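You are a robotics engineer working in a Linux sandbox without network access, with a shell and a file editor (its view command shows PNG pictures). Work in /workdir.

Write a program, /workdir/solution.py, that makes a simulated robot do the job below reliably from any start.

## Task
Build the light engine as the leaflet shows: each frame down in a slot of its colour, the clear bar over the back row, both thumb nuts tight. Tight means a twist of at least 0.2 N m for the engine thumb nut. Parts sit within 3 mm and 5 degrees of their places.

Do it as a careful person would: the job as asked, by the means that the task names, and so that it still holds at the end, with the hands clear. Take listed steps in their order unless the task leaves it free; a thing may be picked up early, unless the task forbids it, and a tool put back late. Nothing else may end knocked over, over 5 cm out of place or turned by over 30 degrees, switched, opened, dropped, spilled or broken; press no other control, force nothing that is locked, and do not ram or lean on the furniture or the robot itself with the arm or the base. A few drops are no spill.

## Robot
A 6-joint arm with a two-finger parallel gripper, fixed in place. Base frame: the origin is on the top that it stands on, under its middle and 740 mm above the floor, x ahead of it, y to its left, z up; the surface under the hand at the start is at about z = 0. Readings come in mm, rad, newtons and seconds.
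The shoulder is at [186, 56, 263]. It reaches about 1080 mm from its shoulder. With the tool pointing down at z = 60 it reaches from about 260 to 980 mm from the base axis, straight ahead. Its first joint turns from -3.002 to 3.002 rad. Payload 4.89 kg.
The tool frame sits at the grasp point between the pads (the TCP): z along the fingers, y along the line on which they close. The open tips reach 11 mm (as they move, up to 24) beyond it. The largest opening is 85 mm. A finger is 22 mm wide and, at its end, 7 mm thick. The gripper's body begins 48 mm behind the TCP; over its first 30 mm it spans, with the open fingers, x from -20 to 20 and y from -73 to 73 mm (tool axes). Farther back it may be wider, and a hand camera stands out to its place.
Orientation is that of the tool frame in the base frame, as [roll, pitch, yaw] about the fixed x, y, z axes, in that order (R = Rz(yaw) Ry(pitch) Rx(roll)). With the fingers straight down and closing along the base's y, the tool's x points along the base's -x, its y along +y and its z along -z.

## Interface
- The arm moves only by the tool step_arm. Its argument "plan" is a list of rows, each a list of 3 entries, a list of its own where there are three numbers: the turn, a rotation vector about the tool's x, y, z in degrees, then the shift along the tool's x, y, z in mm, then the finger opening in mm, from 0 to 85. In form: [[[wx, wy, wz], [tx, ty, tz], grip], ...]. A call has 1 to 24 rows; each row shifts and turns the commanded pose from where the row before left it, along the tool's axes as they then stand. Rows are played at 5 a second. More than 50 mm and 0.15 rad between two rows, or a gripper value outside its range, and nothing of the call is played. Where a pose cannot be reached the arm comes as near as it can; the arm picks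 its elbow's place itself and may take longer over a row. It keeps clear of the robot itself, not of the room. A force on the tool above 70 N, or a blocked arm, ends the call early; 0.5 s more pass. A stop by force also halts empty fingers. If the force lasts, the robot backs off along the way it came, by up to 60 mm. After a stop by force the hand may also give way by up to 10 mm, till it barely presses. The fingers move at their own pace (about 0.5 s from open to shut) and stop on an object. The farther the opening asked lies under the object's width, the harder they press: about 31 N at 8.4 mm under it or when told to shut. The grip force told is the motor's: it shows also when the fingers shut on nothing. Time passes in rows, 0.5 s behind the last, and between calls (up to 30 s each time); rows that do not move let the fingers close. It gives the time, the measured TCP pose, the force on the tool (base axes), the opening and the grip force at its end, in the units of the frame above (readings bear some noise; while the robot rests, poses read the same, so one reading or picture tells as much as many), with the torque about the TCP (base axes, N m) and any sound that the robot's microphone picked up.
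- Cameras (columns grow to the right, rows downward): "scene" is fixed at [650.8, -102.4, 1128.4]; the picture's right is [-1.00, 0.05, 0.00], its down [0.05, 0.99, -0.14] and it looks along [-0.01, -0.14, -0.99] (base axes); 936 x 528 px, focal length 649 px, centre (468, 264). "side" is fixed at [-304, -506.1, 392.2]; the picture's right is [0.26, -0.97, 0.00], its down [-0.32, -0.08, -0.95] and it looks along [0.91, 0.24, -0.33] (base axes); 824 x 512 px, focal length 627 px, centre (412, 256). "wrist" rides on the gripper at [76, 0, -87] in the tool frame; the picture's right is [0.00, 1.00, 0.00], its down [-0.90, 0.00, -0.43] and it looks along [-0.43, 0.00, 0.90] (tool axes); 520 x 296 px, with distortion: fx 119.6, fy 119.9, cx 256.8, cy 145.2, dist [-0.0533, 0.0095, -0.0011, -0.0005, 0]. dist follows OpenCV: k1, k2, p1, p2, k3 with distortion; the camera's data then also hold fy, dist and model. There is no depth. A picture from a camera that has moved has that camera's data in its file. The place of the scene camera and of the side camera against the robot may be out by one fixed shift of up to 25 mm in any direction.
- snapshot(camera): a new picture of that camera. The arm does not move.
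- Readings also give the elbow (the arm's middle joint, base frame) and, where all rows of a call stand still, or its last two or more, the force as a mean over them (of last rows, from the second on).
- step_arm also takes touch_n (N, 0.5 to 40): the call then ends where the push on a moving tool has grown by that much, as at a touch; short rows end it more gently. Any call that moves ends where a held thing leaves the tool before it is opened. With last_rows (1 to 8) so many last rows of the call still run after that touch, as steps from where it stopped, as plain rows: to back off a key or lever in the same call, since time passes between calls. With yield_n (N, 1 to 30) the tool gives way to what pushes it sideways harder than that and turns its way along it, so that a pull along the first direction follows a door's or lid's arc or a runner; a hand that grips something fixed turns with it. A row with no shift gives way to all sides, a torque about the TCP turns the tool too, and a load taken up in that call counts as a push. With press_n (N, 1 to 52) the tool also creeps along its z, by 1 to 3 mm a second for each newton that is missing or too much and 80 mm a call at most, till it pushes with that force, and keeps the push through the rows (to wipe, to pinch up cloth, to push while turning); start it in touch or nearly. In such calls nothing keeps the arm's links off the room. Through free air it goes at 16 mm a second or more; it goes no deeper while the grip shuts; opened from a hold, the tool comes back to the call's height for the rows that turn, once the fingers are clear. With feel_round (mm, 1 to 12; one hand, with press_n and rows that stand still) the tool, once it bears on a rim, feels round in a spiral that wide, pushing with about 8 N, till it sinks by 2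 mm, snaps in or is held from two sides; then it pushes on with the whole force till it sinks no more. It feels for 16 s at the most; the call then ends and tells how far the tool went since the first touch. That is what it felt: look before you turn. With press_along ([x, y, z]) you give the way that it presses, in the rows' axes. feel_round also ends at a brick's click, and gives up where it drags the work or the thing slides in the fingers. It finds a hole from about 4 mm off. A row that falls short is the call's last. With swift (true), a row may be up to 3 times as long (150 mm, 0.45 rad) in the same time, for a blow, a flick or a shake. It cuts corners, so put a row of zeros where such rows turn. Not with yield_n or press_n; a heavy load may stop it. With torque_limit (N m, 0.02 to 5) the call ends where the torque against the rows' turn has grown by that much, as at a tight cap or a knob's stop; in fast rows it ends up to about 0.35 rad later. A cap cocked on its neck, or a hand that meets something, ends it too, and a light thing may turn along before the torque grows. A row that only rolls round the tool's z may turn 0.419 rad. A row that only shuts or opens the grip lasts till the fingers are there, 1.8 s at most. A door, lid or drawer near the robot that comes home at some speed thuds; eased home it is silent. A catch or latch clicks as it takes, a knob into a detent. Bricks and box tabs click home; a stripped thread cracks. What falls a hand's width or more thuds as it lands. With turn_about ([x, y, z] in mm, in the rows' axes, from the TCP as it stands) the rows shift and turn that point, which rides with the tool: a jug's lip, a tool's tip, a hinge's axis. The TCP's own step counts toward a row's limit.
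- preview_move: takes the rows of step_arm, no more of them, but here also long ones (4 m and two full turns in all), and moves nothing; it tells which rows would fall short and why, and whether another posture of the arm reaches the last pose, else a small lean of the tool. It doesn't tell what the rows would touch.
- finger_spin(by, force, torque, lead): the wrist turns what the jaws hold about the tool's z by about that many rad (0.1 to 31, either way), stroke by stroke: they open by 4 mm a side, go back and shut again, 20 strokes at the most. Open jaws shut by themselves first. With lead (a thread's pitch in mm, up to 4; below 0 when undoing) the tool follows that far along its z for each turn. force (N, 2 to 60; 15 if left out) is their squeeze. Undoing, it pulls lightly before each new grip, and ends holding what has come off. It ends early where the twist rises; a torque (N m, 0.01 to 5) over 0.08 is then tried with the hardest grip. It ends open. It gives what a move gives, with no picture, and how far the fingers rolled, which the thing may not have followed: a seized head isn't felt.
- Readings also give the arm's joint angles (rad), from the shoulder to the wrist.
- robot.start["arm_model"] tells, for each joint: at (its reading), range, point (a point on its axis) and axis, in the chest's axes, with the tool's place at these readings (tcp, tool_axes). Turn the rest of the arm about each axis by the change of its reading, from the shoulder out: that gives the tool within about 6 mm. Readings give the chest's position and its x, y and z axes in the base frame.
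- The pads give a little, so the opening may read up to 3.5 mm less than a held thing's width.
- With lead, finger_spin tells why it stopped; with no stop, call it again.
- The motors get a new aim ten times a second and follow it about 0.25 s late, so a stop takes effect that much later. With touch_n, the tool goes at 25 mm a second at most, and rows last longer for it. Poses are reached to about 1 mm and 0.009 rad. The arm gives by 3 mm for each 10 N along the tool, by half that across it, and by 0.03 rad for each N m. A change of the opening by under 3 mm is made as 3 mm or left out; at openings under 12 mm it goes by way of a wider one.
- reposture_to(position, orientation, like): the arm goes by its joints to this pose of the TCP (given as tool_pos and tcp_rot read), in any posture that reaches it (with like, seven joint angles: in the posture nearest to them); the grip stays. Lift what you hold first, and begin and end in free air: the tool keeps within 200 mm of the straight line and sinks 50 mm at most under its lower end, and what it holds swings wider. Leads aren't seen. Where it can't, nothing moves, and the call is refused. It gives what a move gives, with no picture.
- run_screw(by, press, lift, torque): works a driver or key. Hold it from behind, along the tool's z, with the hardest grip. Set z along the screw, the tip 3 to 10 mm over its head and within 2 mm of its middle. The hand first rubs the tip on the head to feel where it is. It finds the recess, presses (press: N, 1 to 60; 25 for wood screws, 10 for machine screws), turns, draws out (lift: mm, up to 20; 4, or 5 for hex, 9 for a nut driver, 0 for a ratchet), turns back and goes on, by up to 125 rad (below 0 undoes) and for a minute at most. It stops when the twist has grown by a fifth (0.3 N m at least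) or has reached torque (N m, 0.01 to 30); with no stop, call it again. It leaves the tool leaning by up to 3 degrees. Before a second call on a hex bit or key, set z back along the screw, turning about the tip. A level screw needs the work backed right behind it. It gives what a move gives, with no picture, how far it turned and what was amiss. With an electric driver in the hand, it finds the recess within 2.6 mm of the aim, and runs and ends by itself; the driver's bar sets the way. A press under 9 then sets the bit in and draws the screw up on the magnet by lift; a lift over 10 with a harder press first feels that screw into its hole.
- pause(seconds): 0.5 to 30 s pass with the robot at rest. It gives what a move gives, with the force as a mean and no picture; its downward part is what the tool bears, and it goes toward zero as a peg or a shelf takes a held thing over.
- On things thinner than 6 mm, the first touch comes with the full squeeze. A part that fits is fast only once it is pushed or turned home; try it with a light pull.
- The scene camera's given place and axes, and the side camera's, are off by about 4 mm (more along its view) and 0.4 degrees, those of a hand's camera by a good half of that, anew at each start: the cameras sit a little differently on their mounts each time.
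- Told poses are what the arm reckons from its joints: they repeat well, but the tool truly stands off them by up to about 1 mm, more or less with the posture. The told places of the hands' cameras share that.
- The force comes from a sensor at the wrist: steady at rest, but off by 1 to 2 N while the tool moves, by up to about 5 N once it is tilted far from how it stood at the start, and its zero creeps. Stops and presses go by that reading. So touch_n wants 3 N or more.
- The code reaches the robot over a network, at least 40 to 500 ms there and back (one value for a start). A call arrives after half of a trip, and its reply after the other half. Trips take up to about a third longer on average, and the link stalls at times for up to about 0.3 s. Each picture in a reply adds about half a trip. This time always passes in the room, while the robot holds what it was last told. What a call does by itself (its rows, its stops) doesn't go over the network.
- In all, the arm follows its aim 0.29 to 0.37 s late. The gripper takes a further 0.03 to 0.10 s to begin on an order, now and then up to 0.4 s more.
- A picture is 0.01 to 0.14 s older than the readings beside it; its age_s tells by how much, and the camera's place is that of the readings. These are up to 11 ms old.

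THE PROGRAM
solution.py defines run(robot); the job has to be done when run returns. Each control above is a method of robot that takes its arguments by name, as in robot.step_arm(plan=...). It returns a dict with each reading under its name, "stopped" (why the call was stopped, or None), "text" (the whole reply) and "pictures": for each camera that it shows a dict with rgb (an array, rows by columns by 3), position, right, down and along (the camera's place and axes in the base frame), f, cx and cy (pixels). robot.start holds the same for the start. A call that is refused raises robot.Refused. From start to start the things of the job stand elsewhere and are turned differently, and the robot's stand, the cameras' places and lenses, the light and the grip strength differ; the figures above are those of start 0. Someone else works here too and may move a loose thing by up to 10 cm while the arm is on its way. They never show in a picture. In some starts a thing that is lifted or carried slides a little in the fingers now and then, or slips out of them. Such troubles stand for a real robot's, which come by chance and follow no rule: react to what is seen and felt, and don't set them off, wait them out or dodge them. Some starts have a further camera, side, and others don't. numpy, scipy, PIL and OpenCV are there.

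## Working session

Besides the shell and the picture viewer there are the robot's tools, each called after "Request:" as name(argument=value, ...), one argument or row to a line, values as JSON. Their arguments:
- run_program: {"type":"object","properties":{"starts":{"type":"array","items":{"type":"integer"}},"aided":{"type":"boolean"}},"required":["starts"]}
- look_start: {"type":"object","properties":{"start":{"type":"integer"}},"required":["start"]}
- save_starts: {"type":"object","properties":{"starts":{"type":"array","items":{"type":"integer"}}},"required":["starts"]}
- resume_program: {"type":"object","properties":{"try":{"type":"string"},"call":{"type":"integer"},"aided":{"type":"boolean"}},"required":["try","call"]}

Start 0 reads:
time: 0.0
tool_pos: [348.2, -315.0, 336.4]
tcp_rot: [-3.141, 0.0, 3.142]
ft_force: [0.0, 0.0, 0.0]
torque: [0.0, 0.0, 0.0]
width: 85.2
finger_force: 0.0
joint angles: [-1.148, -0.173, 0.0, 2.011, 1.838, 1.571, -1.15]
elbow: [37.1, 69.0, 681.9]
chest position: [0.2, 0.0, 263.1]
chest axes: [[1.0, 0.0, 0.0], [0.0, 1.0, 0.0], [0.0, 0.0, 1.0]]
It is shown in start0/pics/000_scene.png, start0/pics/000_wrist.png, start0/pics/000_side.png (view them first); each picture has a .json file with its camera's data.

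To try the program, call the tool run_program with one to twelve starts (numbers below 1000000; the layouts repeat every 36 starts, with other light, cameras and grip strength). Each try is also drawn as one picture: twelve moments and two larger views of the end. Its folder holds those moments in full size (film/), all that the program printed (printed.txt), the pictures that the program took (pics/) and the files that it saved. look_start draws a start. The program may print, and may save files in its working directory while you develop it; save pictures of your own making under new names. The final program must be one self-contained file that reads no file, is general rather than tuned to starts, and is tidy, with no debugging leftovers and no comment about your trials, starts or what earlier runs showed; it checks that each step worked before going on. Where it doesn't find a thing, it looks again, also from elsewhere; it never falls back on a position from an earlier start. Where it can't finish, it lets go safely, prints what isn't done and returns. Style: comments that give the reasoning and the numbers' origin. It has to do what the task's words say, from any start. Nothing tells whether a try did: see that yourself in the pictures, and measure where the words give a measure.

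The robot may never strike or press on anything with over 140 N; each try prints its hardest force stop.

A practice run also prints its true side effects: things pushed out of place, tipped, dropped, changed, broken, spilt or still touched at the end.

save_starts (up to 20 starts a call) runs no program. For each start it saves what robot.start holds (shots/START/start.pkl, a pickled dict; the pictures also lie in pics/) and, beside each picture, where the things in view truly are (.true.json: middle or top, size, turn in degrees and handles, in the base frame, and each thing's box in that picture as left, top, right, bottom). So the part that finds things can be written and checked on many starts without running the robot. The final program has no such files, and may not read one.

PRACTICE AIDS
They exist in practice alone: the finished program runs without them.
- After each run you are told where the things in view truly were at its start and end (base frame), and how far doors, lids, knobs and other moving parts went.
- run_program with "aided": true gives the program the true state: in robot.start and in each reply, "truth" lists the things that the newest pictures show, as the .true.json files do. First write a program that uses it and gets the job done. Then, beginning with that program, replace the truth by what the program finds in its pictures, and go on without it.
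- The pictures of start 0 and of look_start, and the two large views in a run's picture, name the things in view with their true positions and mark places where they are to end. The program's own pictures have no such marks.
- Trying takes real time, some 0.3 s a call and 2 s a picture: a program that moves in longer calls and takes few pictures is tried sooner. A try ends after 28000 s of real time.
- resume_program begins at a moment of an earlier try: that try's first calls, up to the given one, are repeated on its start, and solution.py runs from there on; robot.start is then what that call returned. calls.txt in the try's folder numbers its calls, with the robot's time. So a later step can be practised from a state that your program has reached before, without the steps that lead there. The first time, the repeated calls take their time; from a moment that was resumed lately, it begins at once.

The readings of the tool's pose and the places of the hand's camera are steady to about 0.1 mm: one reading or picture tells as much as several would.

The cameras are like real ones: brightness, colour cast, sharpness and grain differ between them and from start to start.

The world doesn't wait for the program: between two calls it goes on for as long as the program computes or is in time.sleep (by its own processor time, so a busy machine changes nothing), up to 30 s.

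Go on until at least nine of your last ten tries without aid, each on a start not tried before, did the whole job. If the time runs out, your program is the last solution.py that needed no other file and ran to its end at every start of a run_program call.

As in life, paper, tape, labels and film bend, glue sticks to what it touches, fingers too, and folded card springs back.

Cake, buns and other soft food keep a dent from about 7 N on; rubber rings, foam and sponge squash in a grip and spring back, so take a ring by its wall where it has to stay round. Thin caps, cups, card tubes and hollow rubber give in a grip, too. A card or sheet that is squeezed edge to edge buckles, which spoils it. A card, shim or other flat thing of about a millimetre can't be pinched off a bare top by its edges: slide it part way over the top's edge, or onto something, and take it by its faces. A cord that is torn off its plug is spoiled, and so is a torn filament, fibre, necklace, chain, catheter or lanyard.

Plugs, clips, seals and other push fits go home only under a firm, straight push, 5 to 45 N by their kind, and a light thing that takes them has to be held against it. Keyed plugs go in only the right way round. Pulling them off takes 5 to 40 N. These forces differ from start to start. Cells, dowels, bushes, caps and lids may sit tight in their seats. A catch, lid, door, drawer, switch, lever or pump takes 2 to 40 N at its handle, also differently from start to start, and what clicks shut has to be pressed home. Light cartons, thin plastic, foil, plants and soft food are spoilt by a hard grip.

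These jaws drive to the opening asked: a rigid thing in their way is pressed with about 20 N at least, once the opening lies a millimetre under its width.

```bash
cd /workdir; ls -laR . | head -50; cat start0/pics/*.json; nproc; python3 -c "import cv2,scipy,numpy;print(cv2.__version__,scipy.__version__,numpy.__version__)"
```

```text
.:
total 16
drwxr-xr-x  4 agent agent 4096 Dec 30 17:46 .
drwxr-xr-x 22 root  root  4096 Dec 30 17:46 ..
drwxr-xr-x  2 agent agent 4096 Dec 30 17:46 pics
drwxr-xr-x  3 agent agent 4096 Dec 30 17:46 start0

./pics:
total 8
drwxr-xr-x 2 agent agent 4096 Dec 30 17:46 .
drwxr-xr-x 4 agent agent 4096 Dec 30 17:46 ..

./start0:
total 12
drwxr-xr-x 3 agent agent 4096 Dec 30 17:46 .
drwxr-xr-x 4 agent agent 4096 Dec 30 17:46 ..
drwxr-xr-x 2 agent agent 4096 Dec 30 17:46 pics

./start0/pics:
total 1456
drwxr-xr-x 2 agent agent   4096 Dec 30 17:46 .
drwxr-xr-x 3 agent agent   4096 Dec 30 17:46 ..
-rw-r--r-- 1 agent agent    197 Jan  1  1970 000_scene.json
-rw-r--r-- 1 agent agent 619981 Jan  1  1970 000_scene.png
-rw-r--r-- 1 agent agent    196 Jan  1  1970 000_side.json
-rw-r--r-- 1 agent agent 635794 Jan  1  1970 000_side.png
-rw-r--r-- 1 agent agent    274 Jan  1  1970 000_wrist.json
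-rw-r--r-- 1 agent agent 208755 Jan  1  1970 000_wrist.png
{"position": [650.8, -102.4, 1128.4], "right": [-0.9987, 0.0501, 0.0], "down": [0.0496, 0.9891, -0.1386], "along": [-0.0069, -0.1385, -0.9903], "f": 649.1, "cx": 468.0, "cy": 264.0, "age_s": 0.112}{"position": [-304.0, -506.1, 392.2], "right": [0.2559, -0.9667, 0.0], "down": [-0.316, -0.0836, -0.9451], "along": [0.9136, 0.2418, -0.3269], "f": 626.6, "cx": 412.0, "cy": 256.0, "age_s": 0.075}{"position": [272.2, -314.8, 423.6], "right": [-0.0023, 1.0, -0.0008], "down": [0.9021, 0.0024, 0.4315], "along": [0.4315, 0.0003, -0.9022], "f": 119.6, "cx": 256.8, "cy": 145.2, "fy": 119.9, "dist": [-0.0533, 0.0095, -0.0011, -0.0005, 0], "model": "radial", "age_s": 0.036}2
4.12.0 1.16.1 2.3.5
```

View /workdir/start0/pics/000_scene.png

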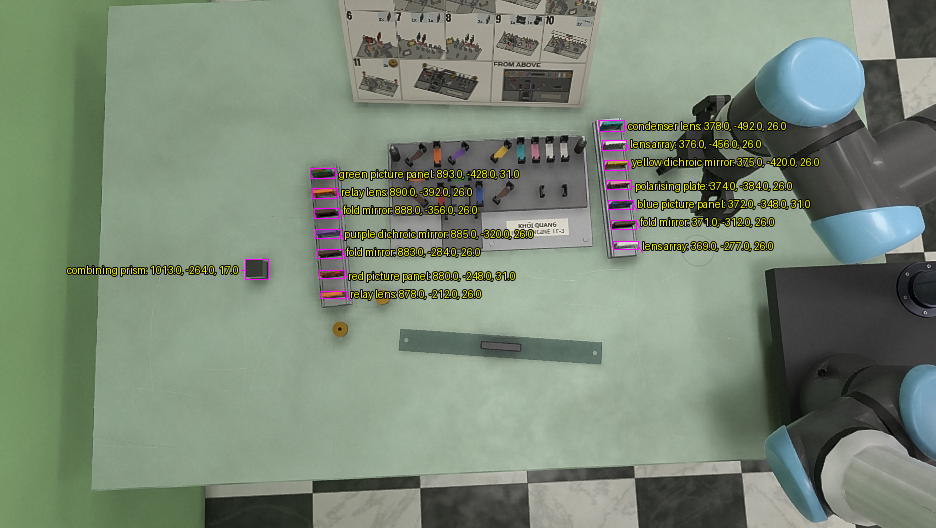

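View /workdir/start0/pics/000_wrist.png

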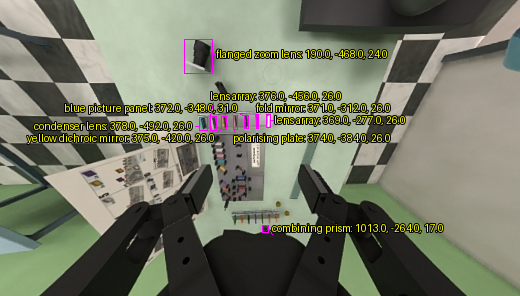

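View /workdir/start0/pics/000_side.png

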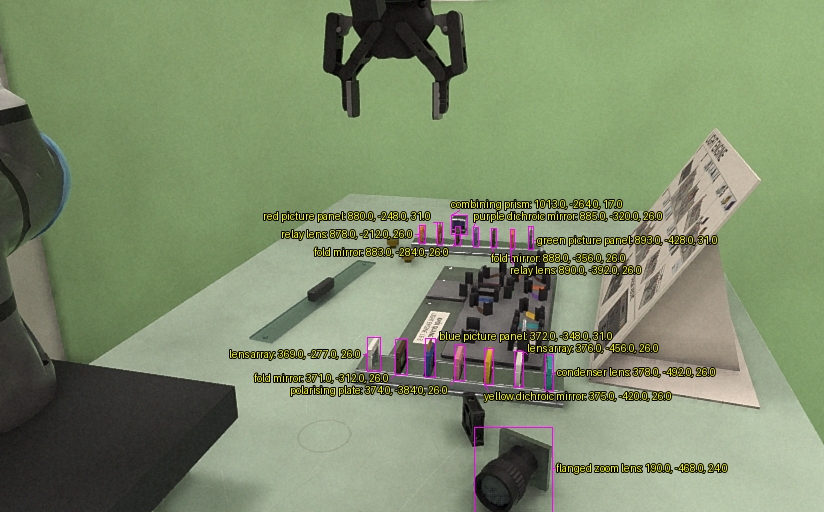

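Request:
save_starts(
  starts=[0,1,2,3,4,5,6,7,8,9,10,11,12,13,14,15,16,17,18,19],
)

```text
shots/0: start.pkl, pics/000_scene.true.json, pics/000_wrist.true.json, pics/000_side.true.json
shots/1: start.pkl, pics/000_scene.true.json, pics/000_wrist.true.json, pics/000_side.true.json
shots/2: start.pkl, pics/000_scene.true.json, pics/000_wrist.true.json, pics/000_side.true.json
shots/3: start.pkl, pics/000_scene.true.json, pics/000_wrist.true.json, pics/000_side.true.json
start 4: the simulator could not run this start; take another
shots/5: start.pkl, pics/000_scene.true.json, pics/000_wrist.true.json, pics/000_side.true.json
shots/6: start.pkl, pics/000_scene.true.json, pics/000_wrist.true.json, pics/000_side.true.json
shots/7: start.pkl, pics/000_scene.true.json, pics/000_wrist.true.json, pics/000_side.true.json
shots/8: start.pkl, pics/000_scene.true.json, pics/000_wrist.true.json, pics/000_side.true.json
shots/9: start.pkl, pics/000_scene.true.json, pics/000_wrist.true.json, pics/000_side.true.json
shots/10: start.pkl, pics/000_scene.true.json, pics/000_wrist.true.json, pics/000_side.true.json
shots/11: start.pkl, pics/000_scene.true.json, pics/000_wrist.true.json, pics/000_side.true.json
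shots/12: start.pkl, pics/000_scene.true.json, pics/000_wrist.true.json, pics/000_side.true.json
shots/13: start.pkl, pics/000_scene.true.json, pics/000_wrist.true.json, pics/000_side.true.json
shots/14: start.pkl, pics/000_scene.true.json, pics/000_wrist.true.json, pics/000_side.true.json
shots/15: start.pkl, pics/000_scene.true.json, pics/000_wrist.true.json, pics/000_side.true.json
shots/16: start.pkl, pics/000_scene.true.json, pics/000_wrist.true.json, pics/000_side.true.json
shots/17: start.pkl, pics/000_scene.true.json, pics/000_wrist.true.json, pics/000_side.true.json
shots/18: start.pkl, pics/000_scene.true.json, pics/000_wrist.true.json, pics/000_side.true.json
shots/19: start.pkl, pics/000_scene.true.json, pics/000_wrist.true.json, pics/000_side.true.json
```

```bash
cd /workdir; ls -R shots | head -40; cat shots/0/pics/*scene*.true.json
```

```text
shots:
0
1
10
11
12
13
14
15
16
17
18
19
2
3
5
6
7
8
9

shots/0:
pics
start.pkl

shots/0/pics:
000_scene.json
000_scene.png
000_scene.true.json
000_side.json
000_side.png
000_side.true.json
000_wrist.json
000_wrist.png
000_wrist.true.json

shots/1:
pics
start.pkl

{"time_s": 0.0, "things": [{"name": "relay lens", "centre": [878.0, -212.0, 26.0], "size": [36.0, 6.0, 40.0], "yaw": -176.0, "tilt": 0, "foot_top_z": [6.0, 46.0], "box": [321, 291, 346, 298]}, {"name": "red picture panel", "centre": [880.0, -248.0, 31.0], "size": [36.0, 6.0, 50.0], "yaw": -176.0, "tilt": 0, "foot_top_z": [6.0, 56.0], "box": [319, 270, 344, 278]}, {"name": "fold mirror", "centre": [883.0, -284.0, 26.0], "size": [36.0, 6.0, 40.0], "yaw": -176.0, "tilt": 0, "foot_top_z": [6.0, 46.0], "box": [317, 249, 342, 258]}, {"name": "purple dichroic mirror", "centre": [885.0, -320.0, 26.0], "size": [36.0, 6.0, 40.0], "yaw": -176.0, "tilt": 0, "foot_top_z":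 [6.0, 46.0], "box": [315, 229, 340, 238]}, {"name": "fold mirror", "centre": [888.0, -356.0, 26.0], "size": [36.0, 6.0, 40.0], "yaw": -176.0, "tilt": 0, "foot_top_z": [6.0, 46.0], "box": [314, 208, 339, 218]}, {"name": "relay lens", "centre": [890.0, -392.0, 26.0], "size": [36.0, 6.0, 40.0], "yaw": -176.0, "tilt": 0, "foot_top_z": [6.0, 46.0], "box": [312, 188, 337, 198]}, {"name": "green picture panel", "centre": [893.0, -428.0, 31.0], "size": [36.0, 6.0, 50.0], "yaw": -176.0, "tilt": 0, "foot_top_z": [6.0, 56.0], "box": [310, 168, 335, 178]}, {"name": "lens array", "centre": [369.0, -277.0, 26.0], "size": [36.0, 6.0, 40.0], "yaw": -178.0, "tilt": 0, "foot_top_z": [6.0, 46.0], "box": [613, 241, 638, 249]}, {"name": "fold mirror", "centre": [371.0, -312.0, 26.0], "size": [36.0, 6.0, 40.0], "yaw": -178.0, "tilt": 0, "foot_top_z": [6.0, 46.0], "box": [611, 220, 636, 229]}, {"name": "blue picture panel", "centre": [372.0, -348.0, 31.0], "size": [36.0, 6.0, 50.0], "yaw": -178.0, "tilt": 0, "foot_top_z": [6.0, 56.0], "box": [608, 200, 633, 209]}, {"name": "polarising plate", "centre": [374.0, -384.0, 26.0], "size": [36.0, 6.0, 40.0], "yaw": -178.0, "tilt": 0, "foot_top_z": [6.0, 46.0], "box": [606, 180, 631, 189]}, {"name": "yellow dichroic mirror", "centre": [375.0, -420.0, 26.0], "size": [36.0, 6.0, 40.0], "yaw": -178.0, "tilt": 0, "foot_top_z": [6.0, 46.0], "box": [604, 160, 628, 170]}, {"name": "lens array", "centre": [376.0, -456.0, 26.0], "size": [36.0, 6.0, 40.0], "yaw": -178.0, "tilt": 0, "foot_top_z": [6.0, 46.0], "box": [602, 140, 626, 150]}, {"name": "condenser lens", "centre": [378.0, -492.0, 26.0], "size": [36.0, 6.0, 40.0], "yaw": -178.0, "tilt": 0, "foot_top_z": [6.0, 46.0], "box": [599, 120, 624, 131]}, {"name": "combining prism", "centre": [1013.0, -264.0, 17.0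], "size": [30.0, 30.0, 34.0], "yaw": 180.0, "tilt": 0, "foot_top_z": [0.0, 34.0], "box": [245, 259, 268, 279]}, {"name": "flanged zoom lens", "centre": [190.0, -468.0, 24.0], "size": [52.0, 62.0, 48.0], "yaw": -112.0, "tilt": 0, "foot_top_z": [0.0, 48.0]}]}
```

```bash
cd /workdir; python3 -c "
import pickle
d=pickle.load(open('shots/0/start.pkl','rb'))
for k,v in d.items():
    if k=='pictures':
        for c,p in v.items(): print(c,{a:(b if a!='rgb' else b.shape) for a,b in p.items()})
    else: print(k,v)
"
for i in 1 2 3 5 6 7 8 9 10 11 12 13 14 15 16 17 18 19; do python3 -c "
import pickle
d=pickle.load(open('shots/$i/start.pkl','rb'))
print($i,d['tool_pos'],d['tcp_rot'])
for c,p in d['pictures'].items(): print('   ',c,p['rgb'].shape,p['position'],p['along'],p['f'])
"; done
```

```text
stopped None
text time: 0.0
tool_pos: [348.2, -315.0, 336.4]
tcp_rot: [-3.141, 0.0, 3.142]
ft_force: [0.0, 0.0, 0.0]
torque: [0.0, 0.0, 0.0]
width: 85.2
finger_force: 0.0
joint angles: [-1.148, -0.173, 0.0, 2.011, 1.838, 1.571, -1.15]
elbow: [37.1, 69.0, 681.9]
chest position: [0.2, 0.0, 263.1]
chest axes: [[1.0, 0.0, 0.0], [0.0, 1.0, 0.0], [0.0, 0.0, 1.0]]
time 0.0
tool_pos [348.2, -315.0, 336.4]
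tcp_rot [-3.141, 0.0, 3.142]
ft_force [0.0, 0.0, 0.0]
torque [0.0, 0.0, 0.0]
width 85.2
finger_force 0.0
joint angles [-1.148, -0.173, 0.0, 2.011, 1.838, 1.571, -1.15]
elbow [37.1, 69.0, 681.9]
chest position [0.2, 0.0, 263.1]
chest axes [[1.0, 0.0, 0.0], [0.0, 1.0, 0.0], [0.0, 0.0, 1.0]]
scene {'position': array([ 650.8, -102.4, 1128.4]), 'right': array([-0.9987,  0.0501,  0.    ]), 'down': array([ 0.0496,  0.9891, -0.1386]), 'along': array([-0.0069, -0.1385, -0.9903]), 'f': 649.1, 'cx': 468.0, 'cy': 264.0, 'age_s': 0.112, 'rgb': (528, 936, 3)}
wrist {'position': array([ 272.2, -314.8,  423.6]), 'right': array([-2.3e-03,  1.0e+00, -8.0e-04]), 'down': array([0.9021, 0.0024, 0.4315]), 'along': array([ 4.315e-01,  3.000e-04, -9.022e-01]), 'f': 119.6, 'cx': 256.8, 'cy': 145.2, 'fy': 119.9, 'dist': array([-0.0533,  0.0095, -0.0011, -0.0005,  0.    ]), 'model': 'radial', 'age_s': 0.036, 'rgb': (296, 520, 3)}
side {'position': array([-304. , -506.1,  392.2]), 'right': array([ 0.2559, -0.9667,  0.    ]), 'down': array([-0.316 , -0.0836, -0.9451]), 'along': array([ 0.9136,  0.2418, -0.3269]), 'f': 626.6, 'cx': 412.0, 'cy': 256.0, 'age_s': 0.075, 'rgb': (512, 824, 3)}
arm_model {'at': [-1.14895, -0.17209, 0.0, 2.00992, 1.83836, 1.57045, -1.14982], 'range': [[-2.96706, 2.96706], [-1.65806, 1.95477], [0.0, 0.0], [0.03491, 2.86234], [-1.15192, 4.76475], [-2.96706, 2.96706], [-3.05433, 3.05433]], 'point': [[60.0, 0.0, 0.0], [185.9, 56.5, 0.0], [185.9, 56.5, 0.0], [36.6, 69.3, 418.8], [191.4, -275.7, 315.3], [307.3, -223.7, 315.3], [348.3, -314.9, 215.3]], 'axis': [[0.0, 0.0, 1.0], [0.9123, 0.4095, 0.0], [0.0, 0.0, 0.0], [0.9123, 0.4095, 0.0], [-0.9123, -0.4095, 0.0], [-0.4095, 0.9123, -0.0004], [0.0006, -0.0002, -1.0]], 'slides': [False, False, False, False, False, False, False], 'tcp':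 [348.3, -315.0, 73.3], 'tool_axes': [[-1.0, -0.0008, -0.0006], [-0.0008, 1.0, -0.0002], [0.0006, -0.0002, -1.0]]}
1 [459.5, -294.3, 273.4] [3.141, 0.0, -3.14]
    scene (528, 936, 3) [ 653.  -519.4 1181.4] [-0.0362  0.2266 -0.9733] 686.3
    wrist (296, 520, 3) [ 383.4 -294.3  361. ] [ 4.302e-01  2.000e-04 -9.027e-01] 119.6
    side (512, 824, 3) [1409.  -814.4  519.6] [-0.7516  0.5526 -0.3602] 673.5
2 [400.2, -379.3, 272.2] [3.142, 0.0, -3.141]
    scene (528, 936, 3) [ 738.    23.9 1380.4] [-0.0851 -0.2086 -0.9743] 725.3
    wrist (296, 520, 3) [ 324.6 -379.1  359.3] [ 4.309e-01 -1.000e-04 -9.024e-01] 119.6
    side (512, 824, 3) [-191.1 -518.2  412.6] [ 0.884   0.2953 -0.3625] 606.9
3 [561.8, -257.2, 330.9] [3.142, 0.0, -3.142]
    scene (528, 936, 3) [ 668.1 -657.5 1019.7] [-0.1387  0.2935 -0.9459] 650.4
    wrist (296, 520, 3) [ 486.1 -257.3  418.2] [ 4.301e-01 -7.000e-04 -9.028e-01] 119.6
    side (512, 824, 3) [1360.9 -655.6  321.2] [-0.8907  0.379  -0.251 ] 627.5
5 [278.3, -503.0, 353.6] [3.141, 0.0, -3.141]
    scene (528, 936, 3) [ 490.  -553.7 1014.3] [ 0.1041  0.3002 -0.9482] 577.9
    wrist (296, 520, 3) [ 202.8 -503.5  440.8] [ 4.287e-01  7.000e-04 -9.034e-01] 119.6
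    side (512, 824, 3) [1562.4 -913.5  656.1] [-0.7515  0.5139 -0.4137] 703.4
6 [382.1, -345.8, 321.6] [3.142, 0.0, -3.142]
    scene (528, 936, 3) [ 695.8 -649.  1012.1] [-0.1669  0.2309 -0.9586] 529.6
    wrist (296, 520, 3) [ 306.  -345.5  409.1] [ 4.308e-01  1.000e-04 -9.024e-01] 119.6
    side (512, 824, 3) [1266.3 -899.4  349.8] [-0.7858  0.5621 -0.258 ] 686.5
7 [550.0, -179.9, 316.9] [3.141, 0.0, 3.141]
    scene (528, 936, 3) [ 685.7 -457.3 1068.9] [-0.0915  0.1598 -0.9829] 720.1
    wrist (296, 520, 3) [ 473.9 -179.7  404.5] [ 4.296e-01  8.000e-04 -9.031e-01] 119.6
    side (512, 824, 3) [1242.2  163.7  454.5] [-0.7658 -0.4999 -0.4046] 610.9
8 [410.0, 223.7, 277.6] [-3.141, 0.0, 3.141]
    scene (528, 936, 3) [ 683.9  524.4 1031.4] [-0.0629 -0.289  -0.9553] 555.1
    wrist (296, 520, 3) [334.  223.5 365.1] [ 0.4295  0.0011 -0.903 ] 119.6
    side (512, 824, 3) [ -88.  -225.5  490.7] [ 0.8195  0.4191 -0.391 ] 703.4
9 [463.2, 57.7, 336.1] [-3.139, 0.0, 3.138]
    scene (528, 936, 3) [ 579.6 -377.3 1103.5] [ 0.0111  0.1052 -0.9944] 510.4
    wrist (296, 520, 3) [387.4  57.8 423.5] [ 0.4309 -0.0034 -0.9024] 119.6
    side (512, 824, 3) [1316.1 -862.4  375.8] [-0.7509  0.5963 -0.2837] 688.2
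10 [357.6, -411.8, 290.9] [-3.142, 0.0, 3.141]
    scene (528, 936, 3) [ 712.3 -613.5 1090.8] [-0.0964  0.2151 -0.9718] 610.6
    wrist (296, 520, 3) [ 281.9 -411.   378.4] [ 0.4283  0.001  -0.9037] 119.6
    side (512, 824, 3) [1296.7 -970.5  334.2] [-0.7117  0.677  -0.1876] 639.6
11 [294.1, -469.6, 373.1] [3.14, 0.0, 3.14]
    scene (528, 936, 3) [ 521.3  -25.5 1048.9] [ 0.117  -0.2135 -0.9699] 621.0
    wrist (296, 520, 3) [ 218.3 -469.6  460.6] [ 0.4313  0.0019 -0.9022] 119.6
    side (512, 824, 3) [-211.5 -279.3  323.2] [ 0.9784  0.0167 -0.206 ] 678.3
12 [456.6, 29.3, 350.5] [-3.141, 0.0, -3.14]
    scene (528, 936, 3) [ 483.7 -578.1 1056.4] [-0.0018  0.1797 -0.9837] 709.1
    wrist (296, 520, 3) [380.5  28.8 437.8] [ 0.4296  0.0018 -0.903 ] 119.6
    side (512, 824, 3) [1587.3 -904.1  504.3] [-0.8502  0.4399 -0.2892] 703.4
13 [447.6, -43.2, 273.4] [3.141, 0.0, -3.141]
    scene (528, 936, 3) [ 710.2  -29.2 1043.5] [-0.1036 -0.1651 -0.9808] 589.2
    wrist (296, 520, 3) [372.4 -43.4 361.1] [ 0.4294 -0.001  -0.9031] 119.6
    side (512, 824, 3) [1204.9  332.6  443.7] [-0.6814 -0.611  -0.403 ] 585.4
14 [275.4, -466.5, 369.2] [3.142, 0.0, 3.141]
    scene (528, 936, 3) [ 775.4 -499.1  982.1] [-0.3234  0.156  -0.9333] 566.5
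    wrist (296, 520, 3) [ 199.5 -466.   456.8] [ 4.296e-01  3.000e-04 -9.030e-01] 119.6
    side (512, 824, 3) [1302.  -457.8  431. ] [-0.9264  0.1735 -0.3341] 703.4
15 [644.9, 17.0, 334.7] [-3.141, 0.0, 3.142]
    scene (528, 936, 3) [ 973.3 -137.9 1164.1] [-0.3209  0.0512 -0.9457] 516.2
    wrist (296, 520, 3) [569.4  17.2 422.1] [ 4.290e-01  5.000e-04 -9.033e-01] 119.6
    side (512, 824, 3) [1838.6  107.8  327.6] [-0.9646 -0.0423 -0.2604] 651.3
16 [205.7, -396.3, 359.8] [3.14, 0.0, 3.14]
    scene (528, 936, 3) [ 645.8 -563.4 1053.6] [-0.1556  0.2015 -0.967 ] 616.0
    wrist (296, 520, 3) [ 129.7 -396.3  447.4] [ 0.4301  0.0011 -0.9027] 119.6
    side (512, 824, 3) [1270.4 -722.6  330.9] [-0.8505  0.469  -0.2381] 681.0
17 [564.5, -22.1, 365.8] [-3.14, 0.002, -3.141]
    scene (528, 936, 3) [ 857.8 -575.8 1069.4] [-0.2744  0.1775 -0.9451] 634.0
    wrist (296, 520, 3) [488.7 -22.2 453. ] [ 0.4305 -0.0024 -0.9026] 119.6
    side (512, 824, 3) [1328.8 -849.8  452.7] [-0.7837  0.5359 -0.314 ] 667.9
18 [622.6, 129.3, 350.4] [3.142, 0.002, 3.141]
    scene (528, 936, 3) [ 557.8 -577.7 1083.2] [-0.0047  0.1879 -0.9822] 725.3
    wrist (296, 520, 3) [546.3 129.5 437.6] [ 4.321e-01 -7.000e-04 -9.018e-01] 119.6
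    side (512, 824, 3) [1301.8 -802.7  380.1] [-0.7978  0.5317 -0.2844] 697.6
19 [129.4, -427.5, 325.7] [3.141, 0.0, -3.141]
    scene (528, 936, 3) [ 525.6 -527.9 1063.8] [ 0.0406  0.1224 -0.9917] 549.3
    wrist (296, 520, 3) [  54.  -427.   413.2] [ 4.300e-01  1.000e-04 -9.028e-01] 119.6
    side (512, 824, 3) [1285.8 -741.2  477.6] [-0.8166  0.4028 -0.4134] 637.6
```

```bash
cd /workdir; mkdir -p v; python3 -c "
import cv2
im=cv2.imread('shots/0/pics/000_scene.png')
cv2.imwrite('v/a.png',cv2.resize(im[0:380,220:680],None,fx=3.3,fy=3.3,interpolation=cv2.INTER_CUBIC))
"
```

```text
(no output)
```

View /workdir/v/a.png

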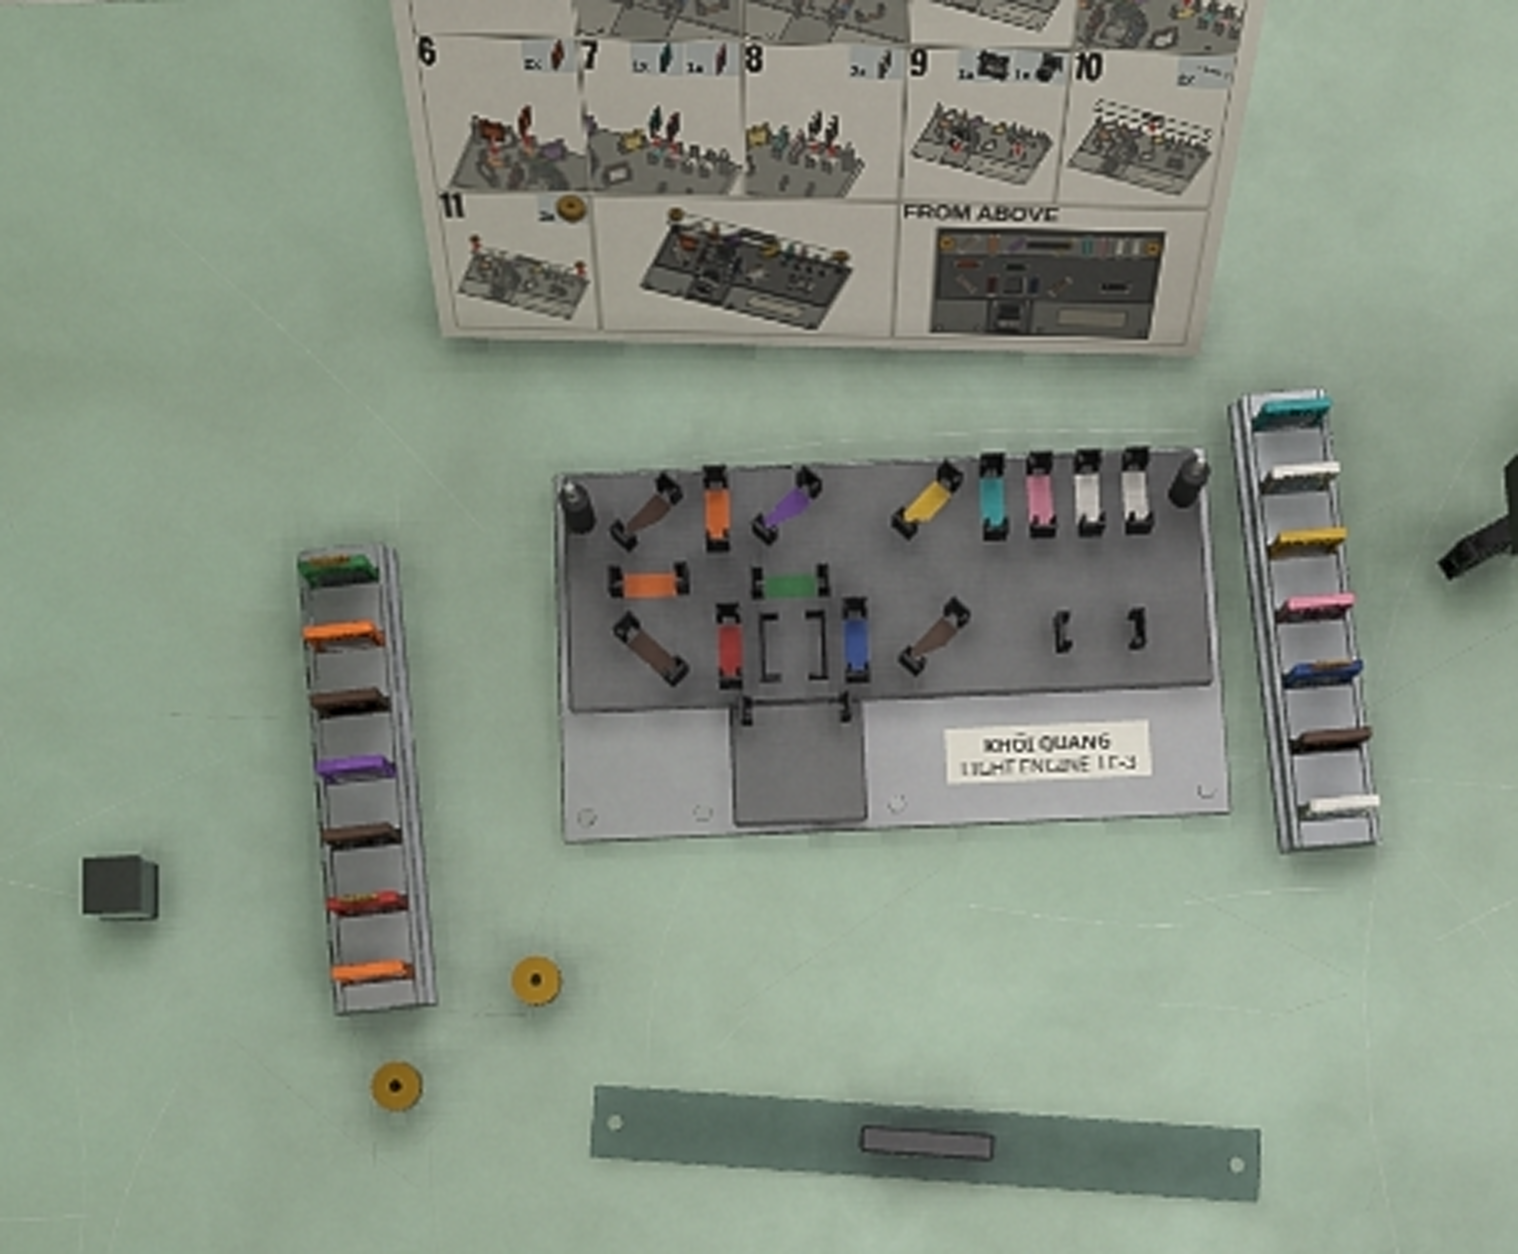

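Request:
save_starts(
  starts=[20,21,22,23,24,25,26,27,28,29,30,31,32,33,34,35,36,40,37,38],
)

```text
shots/20: start.pkl, pics/000_scene.true.json, pics/000_wrist.true.json, pics/000_side.true.json
shots/21: start.pkl, pics/000_scene.true.json, pics/000_wrist.true.json, pics/000_side.true.json
shots/22: start.pkl, pics/000_scene.true.json, pics/000_wrist.true.json, pics/000_side.true.json
shots/23: start.pkl, pics/000_scene.true.json, pics/000_wrist.true.json, pics/000_side.true.json
shots/24: start.pkl, pics/000_scene.true.json, pics/000_wrist.true.json, pics/000_side.true.json
shots/25: start.pkl, pics/000_scene.true.json, pics/000_wrist.true.json, pics/000_side.true.json
shots/26: start.pkl, pics/000_scene.true.json, pics/000_wrist.true.json, pics/000_side.true.json
shots/27: start.pkl, pics/000_scene.true.json, pics/000_wrist.true.json, pics/000_side.true.json
shots/28: start.pkl, pics/000_scene.true.json, pics/000_wrist.true.json, pics/000_side.true.json
shots/29: start.pkl, pics/000_scene.true.json, pics/000_wrist.true.json, pics/000_side.true.json
shots/30: start.pkl, pics/000_scene.true.json, pics/000_wrist.true.json, pics/000_side.true.json
shots/31: start.pkl, pics/000_scene.true.json, pics/000_wrist.true.json, pics/000_side.true.json
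shots/32: start.pkl, pics/000_scene.true.json, pics/000_wrist.true.json, pics/000_side.true.json
shots/33: start.pkl, pics/000_scene.true.json, pics/000_wrist.true.json, pics/000_side.true.json
shots/34: start.pkl, pics/000_scene.true.json, pics/000_wrist.true.json, pics/000_side.true.json
shots/35: start.pkl, pics/000_scene.true.json, pics/000_wrist.true.json, pics/000_side.true.json
shots/36: start.pkl, pics/000_scene.true.json, pics/000_wrist.true.json, pics/000_side.true.json
shots/40: start.pkl, pics/000_scene.true.json, pics/000_wrist.true.json, pics/000_side.true.json
shots/37: start.pkl, pics/000_scene.true.json, pics/000_wrist.true.json, pics/000_side.true.json
shots/38: start.pkl, pics/000_scene.true.json, pics/000_wrist.true.json, pics/000_side.true.json
```

```bash
cd /workdir; cat > mont.py <<'E'
import cv2,sys,numpy as np,os
def mont(files,out,cols=2,scale=1.0,labels=None):
    ims=[cv2.imread(f) if isinstance(f,str) else f for f in files]
    ims=[cv2.resize(i,None,fx=scale,fy=scale,interpolation=cv2.INTER_CUBIC if scale>1 else cv2.INTER_AREA) for i in ims]
    h=max(i.shape[0] for i in ims); w=max(i.shape[1] for i in ims)
    rows=(len(ims)+cols-1)//cols
    M=np.zeros((rows*h,cols*w,3),np.uint8)
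    for k,i in enumerate(ims):
        i=i.copy()
        if labels: cv2.putText(i,str(labels[k]),(5,22),0,0.7,(0,0,255),2)
        M[k//cols*h:k//cols*h+i.shape[0],k%cols*w:k%cols*w+i.shape[1]]=i
    cv2.imwrite(out,M)
E
python3 -c "
from mont import *
for n,s in enumerate([[1,2,3,5,6,7],[8,9,10,11,12,13],[14,15,16,17,18,19]]):
    mont([f'shots/{i}/pics/000_scene.png' for i in s],f'v/m{n}.png',2,1.0,s)
"
```

```text
(no output)
```

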